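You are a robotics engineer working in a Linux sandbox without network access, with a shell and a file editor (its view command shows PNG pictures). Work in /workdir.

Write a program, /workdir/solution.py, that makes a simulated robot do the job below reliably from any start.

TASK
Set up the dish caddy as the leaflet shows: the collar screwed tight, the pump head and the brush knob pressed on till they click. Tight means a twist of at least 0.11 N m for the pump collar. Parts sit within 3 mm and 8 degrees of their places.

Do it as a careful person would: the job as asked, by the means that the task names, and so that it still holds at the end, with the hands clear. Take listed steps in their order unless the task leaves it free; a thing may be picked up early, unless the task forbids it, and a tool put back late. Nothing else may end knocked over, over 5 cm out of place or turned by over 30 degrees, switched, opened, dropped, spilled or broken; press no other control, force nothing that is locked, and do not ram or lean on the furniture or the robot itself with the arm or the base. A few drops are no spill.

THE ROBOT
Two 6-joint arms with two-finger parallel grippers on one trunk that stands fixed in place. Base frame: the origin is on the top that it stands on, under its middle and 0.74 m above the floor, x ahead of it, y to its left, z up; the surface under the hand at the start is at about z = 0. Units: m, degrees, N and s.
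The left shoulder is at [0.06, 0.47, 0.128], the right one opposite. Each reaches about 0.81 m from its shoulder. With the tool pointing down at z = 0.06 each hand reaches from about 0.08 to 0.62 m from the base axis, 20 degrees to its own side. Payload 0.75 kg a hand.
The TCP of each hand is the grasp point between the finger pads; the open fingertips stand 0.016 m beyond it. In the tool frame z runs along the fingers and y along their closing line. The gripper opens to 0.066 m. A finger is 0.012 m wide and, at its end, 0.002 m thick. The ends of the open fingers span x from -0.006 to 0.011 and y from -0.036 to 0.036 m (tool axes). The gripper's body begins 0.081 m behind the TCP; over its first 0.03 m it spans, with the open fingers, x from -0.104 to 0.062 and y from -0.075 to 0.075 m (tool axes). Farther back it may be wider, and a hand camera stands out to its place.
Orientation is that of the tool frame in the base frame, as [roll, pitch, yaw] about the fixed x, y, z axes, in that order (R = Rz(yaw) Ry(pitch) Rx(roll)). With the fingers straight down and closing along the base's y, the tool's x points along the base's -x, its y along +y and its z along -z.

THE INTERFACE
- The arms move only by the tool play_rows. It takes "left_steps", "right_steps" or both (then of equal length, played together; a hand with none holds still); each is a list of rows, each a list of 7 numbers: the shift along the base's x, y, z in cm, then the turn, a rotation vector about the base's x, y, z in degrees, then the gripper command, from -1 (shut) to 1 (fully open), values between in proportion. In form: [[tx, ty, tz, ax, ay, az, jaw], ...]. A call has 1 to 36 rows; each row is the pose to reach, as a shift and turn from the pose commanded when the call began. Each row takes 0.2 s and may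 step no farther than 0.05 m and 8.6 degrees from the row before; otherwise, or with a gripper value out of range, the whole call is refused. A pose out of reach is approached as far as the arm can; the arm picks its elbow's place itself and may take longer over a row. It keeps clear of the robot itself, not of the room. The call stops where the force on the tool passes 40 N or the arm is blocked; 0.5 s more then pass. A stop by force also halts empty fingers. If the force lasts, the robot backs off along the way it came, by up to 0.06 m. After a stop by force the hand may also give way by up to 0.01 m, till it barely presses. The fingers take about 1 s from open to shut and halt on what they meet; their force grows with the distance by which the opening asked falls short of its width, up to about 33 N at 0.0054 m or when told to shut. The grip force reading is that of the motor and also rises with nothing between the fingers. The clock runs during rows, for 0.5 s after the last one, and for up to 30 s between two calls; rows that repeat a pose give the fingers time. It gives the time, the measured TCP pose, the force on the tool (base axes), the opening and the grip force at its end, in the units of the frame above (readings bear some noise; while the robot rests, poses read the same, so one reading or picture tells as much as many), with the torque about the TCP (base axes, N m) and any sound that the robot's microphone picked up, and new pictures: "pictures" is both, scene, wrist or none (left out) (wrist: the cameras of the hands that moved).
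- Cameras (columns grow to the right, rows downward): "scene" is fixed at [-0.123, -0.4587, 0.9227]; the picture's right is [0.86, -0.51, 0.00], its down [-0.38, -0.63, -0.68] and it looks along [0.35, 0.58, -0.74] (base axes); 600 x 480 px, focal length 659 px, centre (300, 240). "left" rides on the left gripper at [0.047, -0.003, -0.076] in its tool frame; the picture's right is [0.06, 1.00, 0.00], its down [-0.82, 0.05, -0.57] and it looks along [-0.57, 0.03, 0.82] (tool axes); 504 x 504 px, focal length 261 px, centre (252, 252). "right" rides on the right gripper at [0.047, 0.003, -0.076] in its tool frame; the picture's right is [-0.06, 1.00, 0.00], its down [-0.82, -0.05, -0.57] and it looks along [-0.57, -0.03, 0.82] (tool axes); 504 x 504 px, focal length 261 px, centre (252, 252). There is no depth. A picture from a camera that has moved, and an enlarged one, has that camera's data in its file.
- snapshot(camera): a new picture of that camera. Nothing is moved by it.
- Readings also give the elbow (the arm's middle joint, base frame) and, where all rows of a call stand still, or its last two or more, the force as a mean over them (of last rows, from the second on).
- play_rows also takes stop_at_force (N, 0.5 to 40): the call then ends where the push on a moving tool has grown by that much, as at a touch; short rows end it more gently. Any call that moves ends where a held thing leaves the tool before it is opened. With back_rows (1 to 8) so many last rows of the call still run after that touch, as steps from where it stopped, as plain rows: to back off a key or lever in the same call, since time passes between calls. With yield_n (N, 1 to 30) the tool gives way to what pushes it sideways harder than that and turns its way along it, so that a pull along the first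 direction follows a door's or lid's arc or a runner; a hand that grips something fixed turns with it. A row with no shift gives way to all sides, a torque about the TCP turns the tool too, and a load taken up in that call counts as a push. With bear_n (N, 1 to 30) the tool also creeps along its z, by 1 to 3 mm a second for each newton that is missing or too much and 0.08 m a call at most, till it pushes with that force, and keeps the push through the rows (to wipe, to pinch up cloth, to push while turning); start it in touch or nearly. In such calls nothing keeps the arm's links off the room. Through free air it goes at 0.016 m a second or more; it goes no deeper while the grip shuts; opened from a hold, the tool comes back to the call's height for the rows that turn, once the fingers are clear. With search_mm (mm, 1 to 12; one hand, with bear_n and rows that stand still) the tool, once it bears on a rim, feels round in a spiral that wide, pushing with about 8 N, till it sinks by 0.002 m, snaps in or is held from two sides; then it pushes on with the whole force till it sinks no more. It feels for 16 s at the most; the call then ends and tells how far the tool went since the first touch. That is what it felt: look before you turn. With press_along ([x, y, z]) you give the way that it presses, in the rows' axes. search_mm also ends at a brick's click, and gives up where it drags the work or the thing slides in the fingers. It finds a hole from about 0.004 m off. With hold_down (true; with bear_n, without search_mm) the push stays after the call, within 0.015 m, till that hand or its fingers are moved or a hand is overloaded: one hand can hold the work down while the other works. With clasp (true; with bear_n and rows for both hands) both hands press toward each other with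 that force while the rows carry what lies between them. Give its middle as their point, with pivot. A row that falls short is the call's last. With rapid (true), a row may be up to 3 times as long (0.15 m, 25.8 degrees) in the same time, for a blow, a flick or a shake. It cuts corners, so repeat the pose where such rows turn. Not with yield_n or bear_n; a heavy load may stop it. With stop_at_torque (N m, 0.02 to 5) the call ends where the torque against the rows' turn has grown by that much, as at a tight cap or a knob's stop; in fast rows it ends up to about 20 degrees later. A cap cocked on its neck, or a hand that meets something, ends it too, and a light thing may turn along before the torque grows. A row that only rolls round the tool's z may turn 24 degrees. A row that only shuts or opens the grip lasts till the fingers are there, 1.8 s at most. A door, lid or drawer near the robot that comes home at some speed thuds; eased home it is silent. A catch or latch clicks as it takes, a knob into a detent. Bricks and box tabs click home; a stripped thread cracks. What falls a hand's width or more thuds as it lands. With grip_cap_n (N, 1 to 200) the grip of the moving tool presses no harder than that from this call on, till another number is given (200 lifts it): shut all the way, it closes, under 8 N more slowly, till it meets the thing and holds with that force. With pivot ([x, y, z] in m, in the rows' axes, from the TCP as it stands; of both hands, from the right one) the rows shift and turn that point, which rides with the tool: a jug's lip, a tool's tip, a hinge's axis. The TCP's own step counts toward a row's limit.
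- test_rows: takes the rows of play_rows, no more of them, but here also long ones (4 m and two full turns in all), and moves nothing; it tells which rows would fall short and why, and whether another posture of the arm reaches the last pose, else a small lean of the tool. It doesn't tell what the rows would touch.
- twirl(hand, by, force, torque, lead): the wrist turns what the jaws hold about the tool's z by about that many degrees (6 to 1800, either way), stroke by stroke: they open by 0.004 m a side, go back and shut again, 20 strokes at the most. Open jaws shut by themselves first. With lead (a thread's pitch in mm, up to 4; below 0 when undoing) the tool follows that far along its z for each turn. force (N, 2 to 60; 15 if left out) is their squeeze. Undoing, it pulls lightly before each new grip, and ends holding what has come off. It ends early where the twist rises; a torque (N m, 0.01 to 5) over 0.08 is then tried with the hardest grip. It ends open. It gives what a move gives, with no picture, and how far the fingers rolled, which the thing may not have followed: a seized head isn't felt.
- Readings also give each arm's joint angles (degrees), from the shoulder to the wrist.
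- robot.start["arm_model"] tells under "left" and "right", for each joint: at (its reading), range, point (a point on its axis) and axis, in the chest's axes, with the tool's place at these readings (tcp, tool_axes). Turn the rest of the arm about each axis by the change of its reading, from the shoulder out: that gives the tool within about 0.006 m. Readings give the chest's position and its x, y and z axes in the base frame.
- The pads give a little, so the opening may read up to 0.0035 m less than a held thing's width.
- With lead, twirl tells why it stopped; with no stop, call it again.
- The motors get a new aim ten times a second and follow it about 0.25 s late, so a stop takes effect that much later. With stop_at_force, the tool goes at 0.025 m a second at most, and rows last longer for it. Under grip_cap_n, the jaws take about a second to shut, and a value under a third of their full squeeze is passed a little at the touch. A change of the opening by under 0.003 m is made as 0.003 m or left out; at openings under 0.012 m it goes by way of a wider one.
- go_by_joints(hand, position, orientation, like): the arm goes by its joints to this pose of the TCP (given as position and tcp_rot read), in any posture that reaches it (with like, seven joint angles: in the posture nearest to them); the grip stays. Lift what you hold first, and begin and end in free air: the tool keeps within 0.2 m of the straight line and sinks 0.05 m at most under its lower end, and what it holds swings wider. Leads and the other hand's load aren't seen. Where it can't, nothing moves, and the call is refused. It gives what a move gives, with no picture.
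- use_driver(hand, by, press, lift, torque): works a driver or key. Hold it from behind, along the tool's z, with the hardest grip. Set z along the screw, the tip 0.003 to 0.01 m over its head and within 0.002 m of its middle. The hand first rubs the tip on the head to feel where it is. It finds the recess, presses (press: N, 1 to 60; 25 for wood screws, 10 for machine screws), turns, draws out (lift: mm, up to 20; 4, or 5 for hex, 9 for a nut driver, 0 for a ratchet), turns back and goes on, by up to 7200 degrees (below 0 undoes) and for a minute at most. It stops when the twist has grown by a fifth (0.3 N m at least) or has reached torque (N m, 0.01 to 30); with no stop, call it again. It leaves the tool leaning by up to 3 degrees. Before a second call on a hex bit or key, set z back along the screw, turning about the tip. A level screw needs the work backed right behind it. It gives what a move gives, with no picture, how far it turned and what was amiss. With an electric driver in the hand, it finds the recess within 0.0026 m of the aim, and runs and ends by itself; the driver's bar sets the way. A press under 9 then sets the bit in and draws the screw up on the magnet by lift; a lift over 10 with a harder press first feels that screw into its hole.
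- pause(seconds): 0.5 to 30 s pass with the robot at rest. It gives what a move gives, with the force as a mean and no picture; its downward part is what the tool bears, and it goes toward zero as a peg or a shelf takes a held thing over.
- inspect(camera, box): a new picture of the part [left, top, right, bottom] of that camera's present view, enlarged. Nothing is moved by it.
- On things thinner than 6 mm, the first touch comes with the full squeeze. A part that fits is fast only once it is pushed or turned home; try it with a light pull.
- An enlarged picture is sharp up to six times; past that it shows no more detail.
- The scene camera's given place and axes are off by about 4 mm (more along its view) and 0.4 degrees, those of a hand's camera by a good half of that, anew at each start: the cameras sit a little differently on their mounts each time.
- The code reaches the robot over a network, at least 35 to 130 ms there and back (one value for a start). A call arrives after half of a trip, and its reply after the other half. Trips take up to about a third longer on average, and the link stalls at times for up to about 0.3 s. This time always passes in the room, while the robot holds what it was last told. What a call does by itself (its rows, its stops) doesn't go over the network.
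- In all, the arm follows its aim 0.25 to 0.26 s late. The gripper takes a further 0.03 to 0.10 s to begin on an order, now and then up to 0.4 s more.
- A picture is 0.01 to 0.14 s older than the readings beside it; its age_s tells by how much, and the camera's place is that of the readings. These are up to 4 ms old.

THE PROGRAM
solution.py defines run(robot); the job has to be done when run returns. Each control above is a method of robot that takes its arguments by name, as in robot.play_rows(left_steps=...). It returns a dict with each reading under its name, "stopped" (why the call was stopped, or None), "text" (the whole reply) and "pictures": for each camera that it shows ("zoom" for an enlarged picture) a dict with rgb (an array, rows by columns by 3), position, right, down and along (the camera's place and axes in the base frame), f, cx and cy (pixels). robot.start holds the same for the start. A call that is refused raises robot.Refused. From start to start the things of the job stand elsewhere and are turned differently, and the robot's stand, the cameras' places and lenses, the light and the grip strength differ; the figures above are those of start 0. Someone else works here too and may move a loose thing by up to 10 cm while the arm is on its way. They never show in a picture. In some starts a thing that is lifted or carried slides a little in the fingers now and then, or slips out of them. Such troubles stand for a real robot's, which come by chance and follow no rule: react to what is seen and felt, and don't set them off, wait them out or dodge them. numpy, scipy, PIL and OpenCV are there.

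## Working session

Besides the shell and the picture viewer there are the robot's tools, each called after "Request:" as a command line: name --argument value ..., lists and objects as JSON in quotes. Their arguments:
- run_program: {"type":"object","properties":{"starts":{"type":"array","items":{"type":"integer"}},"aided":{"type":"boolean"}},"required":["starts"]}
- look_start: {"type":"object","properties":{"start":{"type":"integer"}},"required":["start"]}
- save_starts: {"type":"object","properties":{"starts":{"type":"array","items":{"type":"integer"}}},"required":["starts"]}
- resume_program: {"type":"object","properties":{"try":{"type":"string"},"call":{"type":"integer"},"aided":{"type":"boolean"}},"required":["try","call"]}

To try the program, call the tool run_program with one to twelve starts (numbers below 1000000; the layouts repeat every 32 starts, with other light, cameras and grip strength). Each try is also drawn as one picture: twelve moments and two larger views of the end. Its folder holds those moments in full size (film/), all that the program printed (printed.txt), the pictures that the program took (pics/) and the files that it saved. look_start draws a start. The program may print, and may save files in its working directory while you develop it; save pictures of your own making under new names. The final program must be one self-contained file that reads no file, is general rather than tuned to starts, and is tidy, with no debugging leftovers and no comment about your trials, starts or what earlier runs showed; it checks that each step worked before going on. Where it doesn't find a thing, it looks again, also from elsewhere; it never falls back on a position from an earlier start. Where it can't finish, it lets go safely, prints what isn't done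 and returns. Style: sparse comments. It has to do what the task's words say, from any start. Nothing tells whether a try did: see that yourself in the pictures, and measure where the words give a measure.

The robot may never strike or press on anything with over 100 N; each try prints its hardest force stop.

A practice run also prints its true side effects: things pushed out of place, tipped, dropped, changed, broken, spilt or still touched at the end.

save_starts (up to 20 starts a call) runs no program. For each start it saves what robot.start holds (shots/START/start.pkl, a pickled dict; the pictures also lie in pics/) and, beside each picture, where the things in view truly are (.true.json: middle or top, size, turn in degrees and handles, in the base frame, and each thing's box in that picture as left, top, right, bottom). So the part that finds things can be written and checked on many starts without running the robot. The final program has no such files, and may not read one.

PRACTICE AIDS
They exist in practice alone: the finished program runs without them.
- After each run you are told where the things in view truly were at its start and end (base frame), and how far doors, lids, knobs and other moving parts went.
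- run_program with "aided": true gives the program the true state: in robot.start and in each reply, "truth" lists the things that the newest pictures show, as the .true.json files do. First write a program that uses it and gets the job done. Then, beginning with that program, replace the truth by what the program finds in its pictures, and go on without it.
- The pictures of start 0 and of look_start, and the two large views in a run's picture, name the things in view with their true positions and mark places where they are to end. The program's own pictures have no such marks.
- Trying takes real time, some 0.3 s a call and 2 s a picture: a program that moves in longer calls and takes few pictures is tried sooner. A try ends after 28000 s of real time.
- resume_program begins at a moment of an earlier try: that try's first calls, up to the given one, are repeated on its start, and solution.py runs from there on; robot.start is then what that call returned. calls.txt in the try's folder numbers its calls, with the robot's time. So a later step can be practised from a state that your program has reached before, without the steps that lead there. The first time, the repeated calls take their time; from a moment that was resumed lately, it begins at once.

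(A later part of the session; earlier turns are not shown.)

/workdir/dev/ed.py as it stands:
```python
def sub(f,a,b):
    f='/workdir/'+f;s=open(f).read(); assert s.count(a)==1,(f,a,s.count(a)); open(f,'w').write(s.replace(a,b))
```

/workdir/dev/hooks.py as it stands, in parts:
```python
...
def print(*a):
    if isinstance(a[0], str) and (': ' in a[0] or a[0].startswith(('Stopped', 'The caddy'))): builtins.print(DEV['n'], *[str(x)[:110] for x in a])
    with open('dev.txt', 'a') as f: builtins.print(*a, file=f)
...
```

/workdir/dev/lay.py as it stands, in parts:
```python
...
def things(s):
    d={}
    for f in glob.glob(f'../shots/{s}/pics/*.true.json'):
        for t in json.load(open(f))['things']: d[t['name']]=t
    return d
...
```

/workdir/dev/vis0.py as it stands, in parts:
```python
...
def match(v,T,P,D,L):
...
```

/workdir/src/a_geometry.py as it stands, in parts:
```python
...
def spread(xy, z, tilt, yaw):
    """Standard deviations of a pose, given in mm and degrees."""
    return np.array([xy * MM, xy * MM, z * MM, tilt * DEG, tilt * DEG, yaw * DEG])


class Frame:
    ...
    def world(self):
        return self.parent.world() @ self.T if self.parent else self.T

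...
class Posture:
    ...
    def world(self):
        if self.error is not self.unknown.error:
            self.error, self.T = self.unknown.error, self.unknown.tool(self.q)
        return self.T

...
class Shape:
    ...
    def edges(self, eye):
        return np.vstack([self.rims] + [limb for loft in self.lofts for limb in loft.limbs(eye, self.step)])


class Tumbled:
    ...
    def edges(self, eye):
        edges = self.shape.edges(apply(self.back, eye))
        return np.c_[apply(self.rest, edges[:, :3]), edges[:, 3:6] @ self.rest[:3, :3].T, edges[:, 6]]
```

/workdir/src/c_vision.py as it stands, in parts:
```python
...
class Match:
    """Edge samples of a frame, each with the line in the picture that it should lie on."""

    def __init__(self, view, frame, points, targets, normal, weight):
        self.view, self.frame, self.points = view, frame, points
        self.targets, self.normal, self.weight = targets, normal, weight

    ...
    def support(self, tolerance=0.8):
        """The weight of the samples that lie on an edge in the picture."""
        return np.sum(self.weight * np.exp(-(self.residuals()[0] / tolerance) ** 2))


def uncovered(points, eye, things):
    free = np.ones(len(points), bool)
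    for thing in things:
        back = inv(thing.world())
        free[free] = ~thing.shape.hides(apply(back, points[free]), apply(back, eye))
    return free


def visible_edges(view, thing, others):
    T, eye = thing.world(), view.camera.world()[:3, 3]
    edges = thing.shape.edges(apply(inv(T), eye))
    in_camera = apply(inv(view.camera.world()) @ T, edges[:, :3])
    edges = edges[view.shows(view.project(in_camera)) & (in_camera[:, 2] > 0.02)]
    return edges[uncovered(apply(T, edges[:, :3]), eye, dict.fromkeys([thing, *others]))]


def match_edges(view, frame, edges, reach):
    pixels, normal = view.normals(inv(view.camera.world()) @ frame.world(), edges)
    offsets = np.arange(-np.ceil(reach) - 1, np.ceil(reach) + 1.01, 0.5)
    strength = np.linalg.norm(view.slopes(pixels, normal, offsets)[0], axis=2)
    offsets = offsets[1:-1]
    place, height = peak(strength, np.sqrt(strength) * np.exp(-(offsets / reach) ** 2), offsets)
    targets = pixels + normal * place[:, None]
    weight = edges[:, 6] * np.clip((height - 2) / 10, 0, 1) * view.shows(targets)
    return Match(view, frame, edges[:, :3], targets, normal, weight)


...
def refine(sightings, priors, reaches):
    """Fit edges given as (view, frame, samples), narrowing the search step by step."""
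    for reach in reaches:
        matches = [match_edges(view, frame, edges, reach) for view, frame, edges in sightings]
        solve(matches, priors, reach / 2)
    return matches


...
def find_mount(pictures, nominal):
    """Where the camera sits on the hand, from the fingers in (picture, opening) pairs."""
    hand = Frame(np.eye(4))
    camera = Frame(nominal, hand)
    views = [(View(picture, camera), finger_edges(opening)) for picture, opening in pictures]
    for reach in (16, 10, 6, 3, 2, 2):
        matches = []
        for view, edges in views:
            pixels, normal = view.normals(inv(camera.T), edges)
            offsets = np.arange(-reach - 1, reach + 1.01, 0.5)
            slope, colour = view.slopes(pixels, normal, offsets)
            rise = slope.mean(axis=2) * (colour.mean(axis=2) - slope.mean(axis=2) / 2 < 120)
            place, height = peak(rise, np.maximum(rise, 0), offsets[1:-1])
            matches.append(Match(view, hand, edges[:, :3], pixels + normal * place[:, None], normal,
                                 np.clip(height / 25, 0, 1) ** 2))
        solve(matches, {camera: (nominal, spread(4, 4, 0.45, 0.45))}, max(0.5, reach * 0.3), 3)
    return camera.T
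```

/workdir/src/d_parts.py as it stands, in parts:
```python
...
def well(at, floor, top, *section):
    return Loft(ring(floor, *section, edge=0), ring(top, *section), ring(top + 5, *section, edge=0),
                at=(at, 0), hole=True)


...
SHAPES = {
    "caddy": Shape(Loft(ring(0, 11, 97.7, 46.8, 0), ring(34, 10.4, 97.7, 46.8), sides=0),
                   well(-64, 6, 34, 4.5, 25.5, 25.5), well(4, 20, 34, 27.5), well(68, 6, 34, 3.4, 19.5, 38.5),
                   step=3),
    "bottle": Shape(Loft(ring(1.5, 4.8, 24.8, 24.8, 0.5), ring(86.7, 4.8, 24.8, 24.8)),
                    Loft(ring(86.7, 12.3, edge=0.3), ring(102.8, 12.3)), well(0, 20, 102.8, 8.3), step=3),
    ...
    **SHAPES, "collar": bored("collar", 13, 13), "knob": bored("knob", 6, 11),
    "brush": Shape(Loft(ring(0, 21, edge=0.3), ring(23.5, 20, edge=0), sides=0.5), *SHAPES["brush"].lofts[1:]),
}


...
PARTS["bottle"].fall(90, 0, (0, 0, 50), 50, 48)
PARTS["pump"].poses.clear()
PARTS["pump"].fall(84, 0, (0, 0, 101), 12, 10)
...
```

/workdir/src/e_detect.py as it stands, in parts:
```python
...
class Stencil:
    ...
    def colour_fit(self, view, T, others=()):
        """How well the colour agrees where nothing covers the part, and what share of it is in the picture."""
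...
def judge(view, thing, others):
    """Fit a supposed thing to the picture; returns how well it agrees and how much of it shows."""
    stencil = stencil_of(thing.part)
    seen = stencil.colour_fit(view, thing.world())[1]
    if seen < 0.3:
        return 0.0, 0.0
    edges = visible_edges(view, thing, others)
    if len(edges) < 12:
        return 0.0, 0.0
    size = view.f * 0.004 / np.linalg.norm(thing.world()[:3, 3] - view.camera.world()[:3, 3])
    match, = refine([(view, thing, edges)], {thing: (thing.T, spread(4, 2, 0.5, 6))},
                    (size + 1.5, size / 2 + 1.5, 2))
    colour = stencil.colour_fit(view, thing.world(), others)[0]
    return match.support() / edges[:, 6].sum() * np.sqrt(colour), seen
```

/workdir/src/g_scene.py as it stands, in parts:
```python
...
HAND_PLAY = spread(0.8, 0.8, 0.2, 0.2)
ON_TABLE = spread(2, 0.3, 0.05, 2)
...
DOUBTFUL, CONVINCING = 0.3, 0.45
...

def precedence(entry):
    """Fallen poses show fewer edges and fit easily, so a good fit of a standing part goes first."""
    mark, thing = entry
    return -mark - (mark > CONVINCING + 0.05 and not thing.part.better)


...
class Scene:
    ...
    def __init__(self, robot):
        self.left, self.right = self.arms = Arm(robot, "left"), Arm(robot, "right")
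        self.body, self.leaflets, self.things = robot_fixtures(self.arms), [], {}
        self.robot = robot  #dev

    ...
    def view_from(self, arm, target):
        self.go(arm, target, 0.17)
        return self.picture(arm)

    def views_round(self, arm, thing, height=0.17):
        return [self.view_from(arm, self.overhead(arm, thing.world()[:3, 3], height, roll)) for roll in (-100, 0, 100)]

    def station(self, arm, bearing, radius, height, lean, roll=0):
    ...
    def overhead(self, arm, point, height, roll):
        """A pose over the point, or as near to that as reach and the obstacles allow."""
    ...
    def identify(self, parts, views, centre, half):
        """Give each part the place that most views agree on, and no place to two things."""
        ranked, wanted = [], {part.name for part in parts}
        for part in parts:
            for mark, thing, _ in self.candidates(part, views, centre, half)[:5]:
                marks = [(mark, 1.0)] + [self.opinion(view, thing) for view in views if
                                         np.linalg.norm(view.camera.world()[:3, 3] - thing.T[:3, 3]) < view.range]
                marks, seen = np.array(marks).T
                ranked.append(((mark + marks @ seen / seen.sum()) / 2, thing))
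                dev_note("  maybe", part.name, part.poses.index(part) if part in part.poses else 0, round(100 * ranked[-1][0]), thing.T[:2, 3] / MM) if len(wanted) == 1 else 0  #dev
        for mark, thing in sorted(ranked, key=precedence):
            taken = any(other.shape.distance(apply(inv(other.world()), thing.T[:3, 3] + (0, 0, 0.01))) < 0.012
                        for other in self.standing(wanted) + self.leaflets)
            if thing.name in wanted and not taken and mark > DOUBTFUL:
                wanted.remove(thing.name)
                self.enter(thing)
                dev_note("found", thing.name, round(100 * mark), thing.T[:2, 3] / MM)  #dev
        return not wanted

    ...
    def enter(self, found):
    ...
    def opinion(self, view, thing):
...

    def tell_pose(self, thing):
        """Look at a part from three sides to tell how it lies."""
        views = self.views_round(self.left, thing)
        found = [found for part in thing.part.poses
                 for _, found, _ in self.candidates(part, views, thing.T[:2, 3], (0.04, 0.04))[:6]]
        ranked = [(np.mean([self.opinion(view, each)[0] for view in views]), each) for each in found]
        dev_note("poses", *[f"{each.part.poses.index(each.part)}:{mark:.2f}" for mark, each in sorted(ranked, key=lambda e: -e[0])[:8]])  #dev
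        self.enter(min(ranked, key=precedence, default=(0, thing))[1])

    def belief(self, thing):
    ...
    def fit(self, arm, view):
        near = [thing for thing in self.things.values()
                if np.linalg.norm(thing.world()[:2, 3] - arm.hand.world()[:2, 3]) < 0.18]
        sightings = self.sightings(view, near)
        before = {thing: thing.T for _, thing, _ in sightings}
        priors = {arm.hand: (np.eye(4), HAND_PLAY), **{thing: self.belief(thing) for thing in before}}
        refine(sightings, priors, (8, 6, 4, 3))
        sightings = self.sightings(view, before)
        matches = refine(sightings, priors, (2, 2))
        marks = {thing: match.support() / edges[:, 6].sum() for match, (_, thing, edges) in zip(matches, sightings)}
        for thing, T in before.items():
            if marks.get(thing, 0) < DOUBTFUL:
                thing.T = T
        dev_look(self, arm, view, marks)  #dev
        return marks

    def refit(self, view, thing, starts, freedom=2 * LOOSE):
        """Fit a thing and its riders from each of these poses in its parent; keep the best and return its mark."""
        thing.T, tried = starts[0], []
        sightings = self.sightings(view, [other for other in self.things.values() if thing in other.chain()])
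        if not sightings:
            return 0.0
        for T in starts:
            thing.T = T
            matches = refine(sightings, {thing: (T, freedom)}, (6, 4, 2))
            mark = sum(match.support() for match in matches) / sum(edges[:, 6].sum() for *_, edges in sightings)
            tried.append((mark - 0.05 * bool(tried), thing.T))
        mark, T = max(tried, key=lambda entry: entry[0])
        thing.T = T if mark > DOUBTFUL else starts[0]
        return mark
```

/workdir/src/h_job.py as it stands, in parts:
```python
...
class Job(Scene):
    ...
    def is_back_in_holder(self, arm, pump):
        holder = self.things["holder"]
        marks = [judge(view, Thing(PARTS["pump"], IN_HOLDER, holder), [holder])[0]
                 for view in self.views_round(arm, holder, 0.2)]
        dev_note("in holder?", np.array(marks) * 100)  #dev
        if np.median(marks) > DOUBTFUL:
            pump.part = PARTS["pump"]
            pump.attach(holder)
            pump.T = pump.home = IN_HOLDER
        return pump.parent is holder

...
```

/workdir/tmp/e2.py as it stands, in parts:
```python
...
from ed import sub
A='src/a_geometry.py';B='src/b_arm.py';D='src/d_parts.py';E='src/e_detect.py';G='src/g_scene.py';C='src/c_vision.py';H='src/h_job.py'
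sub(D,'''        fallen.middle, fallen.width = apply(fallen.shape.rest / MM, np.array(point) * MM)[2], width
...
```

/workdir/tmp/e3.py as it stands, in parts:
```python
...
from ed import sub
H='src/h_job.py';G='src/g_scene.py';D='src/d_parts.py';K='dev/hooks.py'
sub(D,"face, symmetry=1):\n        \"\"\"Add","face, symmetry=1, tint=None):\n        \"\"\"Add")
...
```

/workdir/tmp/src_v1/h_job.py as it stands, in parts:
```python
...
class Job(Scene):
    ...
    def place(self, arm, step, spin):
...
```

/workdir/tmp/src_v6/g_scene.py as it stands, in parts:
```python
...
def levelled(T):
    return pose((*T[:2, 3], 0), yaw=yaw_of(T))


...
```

```bash
cd /workdir/dev; python3 - <<'E'
from ed import sub
sub('src/d_parts.py','''*SHAPES["brush"].lofts[1:]),
}''','''*SHAPES["brush"].lofts[1:]),
    "basket": Shape(SHAPES["basket"].lofts[0], well(0, 8, 45.9, 1, 16.9, 35.9)),
}''')
sub('src/d_parts.py','''PARTS["pump"].poses.clear()''','''PARTS["pump"].poses.clear()  # it stands only in its holder''')
E
time python3 t31.py 029
```

```text
start106 53 basket t90z38 {0: 25, 1: 56, 2: 26, 3: 25}
start106 83 basket t90z38 {0: 20, 1: 53, 2: 31, 3: 30}
start106 120 basket t0z23 {0: 75, 1: 49, 2: 58, 3: 58}
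start106 151 brush t89z22 {0: 35, 1: 60, 2: 33}
start106 227 brush t0z23 {0: 65, 1: 23, 2: 39}
start106 256 basket t90z38 {0: 18, 1: 58, 2: 30, 3: 21}
start106 297 basket [] {0: 52, 1: 27, 2: 55, 3: 63}
start106 314 basket [] {0: 51, 1: 35, 2: 55, 3: 62}
start106 344 cup [] {0: 82, 1: 27, 2: 71}
start106 376 brush [] {0: 34, 1: 59, 2: 30}
start106 445 brush [] {0: 70, 1: 23, 2: 42}
start106 475 basket t90z38 {0: 21, 1: 58, 2: 34, 3: 30}
start106 514 basket t180z23 {0: 49, 1: 34, 2: 53, 3: 59}
start106 531 basket t180z23 {0: 50, 1: 36, 2: 56, 3: 61}
start106 554 basket t180z23 {0: 50, 1: 31, 2: 57, 3: 61}
start110 53 basket t0z23 {0: 72, 1: 42, 2: 55, 3: 73}
start110 84 brush t89z22 {0: 27, 1: 59, 2: 28}
start110 123 brush t0z23 {0: 65, 1: 23, 2: 37}
start110 153 basket t90z19 {0: 31, 1: 43, 2: 72, 3: 52}
start110 209 basket t0z23 {0: 74, 1: 36, 2: 51, 3: 64}
start110 240 cup t0z13 {0: 76, 1: 28, 2: 72}
start110 294 basket t90z19 {0: 31, 1: 39, 2: 66, 3: 51}
start110 382 basket t0z23 {0: 74, 1: 35, 2: 60, 3: 66}
start13 53 basket t0z23 {0: 82, 1: 37, 2: 55, 3: 75}
start13 94 basket t0z23 {0: 78, 1: 36, 2: 53, 3: 73}
start13 166 basket t0z23 {0: 82, 1: 42, 2: 56, 3: 68}
start2 51 basket t0z23 {0: 77, 1: 34, 2: 61, 3: 66}
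start2 81 brush t89z22 {0: 38, 1: 66, 2: 36}
start2 157 brush t0z23 {0: 71, 1: 25, 2: 37}
start2 188 basket t90z38 {0: 17, 1: 54, 2: 28, 3: 27}
start2 252 basket t0z23 {0: 78, 1: 31, 2: 57, 3: 66}
start2 311 cup [] {0: 21, 1: 25, 2: 24}
start2 394 cup [] {0: 18, 1: 24, 2: 21}
start2 427 brush t147z22 {0: 45, 1: 40, 2: 70}
start2 490 brush t0z23 {0: 79, 1: 24, 2: 44}
start2 519 basket t90z38 {0: 17, 1: 57, 2: 30, 3: 34}
start2 581 basket t180z23 {0: 53, 1: 33, 2: 60, 3: 75}
real	1m26.243s
user	1m25.926s
sys	0m0.237s
```

```bash
cd /workdir/dev; python3 - <<'E'
from ed import sub
sub('src/g_scene.py','''def precedence(entry):
    """Fallen poses show fewer edges and fit easily, so a good fit of a standing part goes first."""
    mark, thing = entry
    return -mark - (mark > CONVINCING + 0.05 and not thing.part.better)
''','''def best_first(ranked, good):
    """Fallen poses show fewer edges and fit easily, so a good mark of a standing part goes before them."""
    return sorted(ranked, key=lambda entry: -entry[0] - (entry[0] > good and not entry[1].part.better))
''')
sub('src/g_scene.py','''        for mark, thing in sorted(ranked, key=precedence):''','''        for mark, thing in best_first(ranked, CONVINCING + 0.05):''')
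sub('src/g_scene.py','''        ranked = [(np.mean([self.opinion(view, each)[0] for view in views]), each) for each in found]
''','''        ranked = [(self.agreement(views, each), each) for each in found]
''')
sub('src/g_scene.py','''        self.enter(min(ranked, key=precedence, default=(0, thing))[1])
''','''        if ranked:
            self.enter(best_first(ranked, CONVINCING + 0.15)[0][1])
''')
sub('src/g_scene.py','''    def tell_pose(self, thing):''','''    def agreement(self, views, thing):
        """Fit a supposed thing to all the views at once; returns its mark."""
        others = [other for other in self.things.values() if other.name != thing.name]
        priors = {thing: (levelled(thing.T), ON_TABLE)}
        for view in views:
            view.camera.parent.T = np.eye(4)
            priors[view.camera.parent] = np.eye(4), HAND_PLAY / 2
        sightings = [(view, thing, visible_edges(view, thing, others)) for view in views]
        return mark_of(refine([entry for entry in sightings if len(entry[2]) > 8], priors, (6, 4, 3, 2)))

    def tell_pose(self, thing):''')
sub('src/g_scene.py','''        return [self.view_from(arm, self.overhead(arm, thing.world()[:3, 3], height, roll)) for roll in (-100, 0, 100)]
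''','''        poses = []
        for roll in (-100, 0, 100):
            with contextlib.suppress(Trouble):
                poses.append(self.overhead(arm, thing.world()[:3, 3], height, roll))
        return [self.view_from(arm, T) for T in poses]
''')
# marks
sub('src/c_vision.py','''    def __init__(self, view, frame, points, targets, normal, weight):
        self.view, self.frame, self.points = view, frame, points
''','''    def __init__(self, view, frame, edges, targets, normal, weight):
        self.view, self.frame, self.points, self.possible = view, frame, edges[:, :3], edges[:, 6].sum()
''')
sub('src/c_vision.py','''    return Match(view, frame, edges[:, :3], targets, normal, weight)''','''    return Match(view, frame, edges, targets, normal, weight)''')
sub('src/c_vision.py','''Match(view, hand, edges[:, :3], pixels + normal * place[:, None], normal,''','''Match(view, hand, edges, pixels + normal * place[:, None], normal,''')
sub('src/c_vision.py','''def uncovered(points, eye, things):''','''def mark_of(matches):
    """The share of the expected edges that the pictures bear out."""
    return sum(match.support() for match in matches) / (sum(match.possible for match in matches) or 1.0)


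def uncovered(points, eye, things):''')
sub('src/e_detect.py','''    match, = refine([(view, thing, edges)], {thing: (thing.T, spread(4, 2, 0.5, 6))},
                    (size + 1.5, size / 2 + 1.5, 2))
    colour = stencil.colour_fit(view, thing.world(), others)[0]
    return match.support() / edges[:, 6].sum() * np.sqrt(colour), seen''','''    matches = refine([(view, thing, edges)], {thing: (thing.T, spread(4, 2, 0.5, 6))},
                     (size + 1.5, size / 2 + 1.5, 2))
    return mark_of(matches) * np.sqrt(stencil.colour_fit(view, thing.world(), others)[0]), seen''')
sub('src/g_scene.py','''        sightings = self.sightings(view, before)
        matches = refine(sightings, priors, (2, 2))
        marks = {thing: match.support() / edges[:, 6].sum() for match, (_, thing, edges) in zip(matches, sightings)}
''','''        marks = {match.frame: mark_of([match]) for match in refine(self.sightings(view, before), priors, (2, 2))}
''')
sub('src/g_scene.py','''            matches = refine(sightings, {thing: (T, freedom)}, (6, 4, 2))
            mark = sum(match.support() for match in matches) / sum(edges[:, 6].sum() for *_, edges in sightings)
''','''            mark = mark_of(refine(sightings, {thing: (T, freedom)}, (6, 4, 2)))
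''')
E
grep -n "views_round" ../src/*; cat hooks.py
```

```text
../src/g_scene.py:70:    def views_round(self, arm, thing, height=0.17):
../src/g_scene.py:234:            views = self.views_round(arm, self.things[name], 0.19 + 0.1 * bool(arm.held))
../src/g_scene.py:255:        views = self.views_round(self.left, thing)
../src/h_job.py:182:        self.gauge(arm, self.views_round(arm, thing), thing)
../src/h_job.py:534:                 for view in self.views_round(arm, holder, 0.2)]
import pickle, time, traceback
np.set_printoptions(precision=1, suppress=True, linewidth=200)
import builtins
def print(*a):
    if isinstance(a[0], str) and (': ' in a[0] or a[0].startswith(('Stopped', 'The caddy'))): builtins.print(DEV['n'], *[str(x)[:110] for x in a])
    with open('dev.txt', 'a') as f: builtins.print(*a, file=f)
DEV = dict(calls=[], looks=[], n=0, states={})
DEV_JOB = []
TRUE_NAME = {'stoneware caddy':'caddy','amber soap bottle':'bottle','soap pump':'pump','drip cup':'cup','pot brush':'brush','sponge basket':'basket','dry orange sponge':'sponge','pump collar':'collar','pump head':'head','brush knob':'knob','wooden pump holder':'holder'}
def dev_strip(r):
    r = dict(r)
    r['pictures'] = {k: {a: b for a, b in p.items() if a != 'rgb'} for k, p in r.get('pictures', {}).items()}
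    return r
class DevRobot:
    def __init__(s, robot):
        s.r, s.start, s.Refused = robot, robot.start, robot.Refused
        DEV['calls'].append(('start', {}, dev_strip(robot.start)))
    def __getattr__(s, name):
        def call(**kw):
            if DEV_JOB: DEV['states'][DEV['n']] = dev_state(DEV_JOB[0])
            DEV['n'] += 1
            r = getattr(s.r, name)(**kw)
            DEV['calls'].append((name, kw, dev_strip(r)))
            if r.get('stopped'): print(DEV['n'], 'STOPPED', r['stopped'][:200])
            for k in r:
                if 'sound' in k or 'heard' in k: print(DEV['n'], 'SOUND', k, r[k])
            return r
        return call
def dev_wrap(robot): return DevRobot(robot)
def dev_note(*a): print(DEV['n'], *[round(x, 1) if isinstance(x, float) else x for x in a if x is not None])
def dev_sound(arm): return None
def dev_truth(reply):
    out = {}
    for t in reply.get('truth', []):
        if t['name'] in TRUE_NAME: out[TRUE_NAME[t['name']]] = t
    return out
def dev_look(job, arm, view, marks):
    tr = dev_truth(arm.reply)
    DEV['looks'].append(dict(n=DEV['n'], side=arm.side, cam=view.camera.world(), mount=arm.mount, hand=arm.hand.world(), res=arm.hand.T, width=arm.width, held=arm.held and arm.held.name, things={n: t.world() for n, t in job.things.items()}, parts={n: pose_no(t.part) for n, t in job.things.items()}, marks={t.name: m for t, m in marks.items()}, truth=tr, q=arm.q, error=arm.error))
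    o = ''
    if arm.held and arm.held.name in tr and 'caddy' in tr and job.things['caddy'] in marks and arm.held.name != 'head':
        h, c = arm.held, job.things['caddy']
        est = apply(h.world(), np.array([0, 0, tr[h.name]['size'][2] / 2])) - c.world()[:3, 3]
        o = f"held err {(est - tr[h.name]['centre'] + (*tr['caddy']['centre'][:2], 0)) / MM} tilt {tilt_of(h.world()) / DEG:.1f}/{tr[h.name]['tilt']}"
    print(DEV['n'], 'look', ' '.join(f'{t.name}:{m:.2f}' for t, m in marks.items()), untwist(arm.hand.T) / spread(1, 1, 1, 1), o)
def dev_survey(job):
    tr = dev_truth(job.robot.start)
    print('error', job.left.error / np.r_[[DEG] * 6, spread(1, 1, 1, 1), spread(1, 1, 1, 1)], 'cpu', round(time.process_time()))
    print('leaflets', [f.T[:2, 3] / MM for f in job.leaflets])
    print(' '.join(f"{n}{(t.world()[:2, 3] - tr[n]['centre'][:2]) / MM}" for n, t in job.things.items() if n in tr))
def dev_save(job):
    DEV['states'][DEV['n']] = dev_state(job)
    print('cpu', round(time.process_time()), 'calls', DEV['n'], 'time', job.left.reply['time_s'])
    pickle.dump(DEV, open('log.pkl', 'wb'))
def dev_finish(job, arm, step):
    pass

def dev_state(job):
    def pn(t): return None if t.parent is None else getattr(t.parent, 'name', 'hand')
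    arms = [dict(error=a.error, sag=a.sag, aim=a.aim, opening=a.opening, mount=a.mount, res=a.hand.T, held=a.held and a.held.name) for a in job.arms]
    return dict(arms=arms, things={n: (t.T, pn(t)) for n, t in job.things.items()}, parts={n: pose_no(t.part) for n, t in job.things.items()}, homes={n: t.home for n, t in job.things.items()}, extra=dict(done=list(job.done), turned=job.turned, mishaps=list(job.mishaps)), fix=[f.T for f in job.body + job.leaflets])
def dev_restore(robot):
    import base64
    start, st, n = pickle.loads(base64.b64decode(RESUME))
    robot = dev_wrap(robot); now = robot.start; robot.start = {**start, **now}; DEV['n'] = n
    job = Job(robot); DEV_JOB.append(job)
    job.things = {n: Thing(pose_by_no(n, st.get('parts', {}).get(n, 0)), T) for n, (T, p) in st['things'].items()}
    for n, (T, p) in st['things'].items(): job.things[n].parent = job.things.get(p)
    for k, v in st['extra'].items(): setattr(job, k, v)
    job.leaflets = [leaflet_fixture(T[0, 3] - .0965, T[1, 3]) for T in st['fix'][3:]]
    for n, h in st.get('homes', {}).items(): job.things[n].home = h
    for a, d in zip(job.arms, st['arms']):
        a.error, a.sag, a.aim, a.opening, a.mount, a.hand.T = (d[k] for k in ('error', 'sag', 'aim', 'opening', 'mount', 'res'))
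        a.held = job.things.get(d['held']); a.hold = STEP_OF.get(d['held']); a.read(robot.start)
        if a.held: a.held.grip(a.held.T, PAD)
    return job
def brief(r, names):
    tr = dev_truth(r)
    return ' '.join(f"{n}:{np.array(tr[n]['centre']) * 1e3},{tr[n]['yaw']:.0f},t{tr[n]['tilt']}" for n in names if n in tr)

def pose_no(part): return 0 if not part.better else part.poses.index(part) + (part.name == 'pump')
def pose_by_no(n, k): return PARTS[n].poses[k - (n == 'pump')] if k else PARTS[n]
```

```bash
cd /workdir/dev; python3 - <<'E'
from ed import sub
sub('src/h_job.py','''        if np.median(marks) > DOUBTFUL:''','''        if marks and np.median(marks) > DOUBTFUL:''')
E
cd ..; python3 build.py && python3 -c "import solution; print('ok')"; cp -r src tmp/src_v7
```

```text
ok
```

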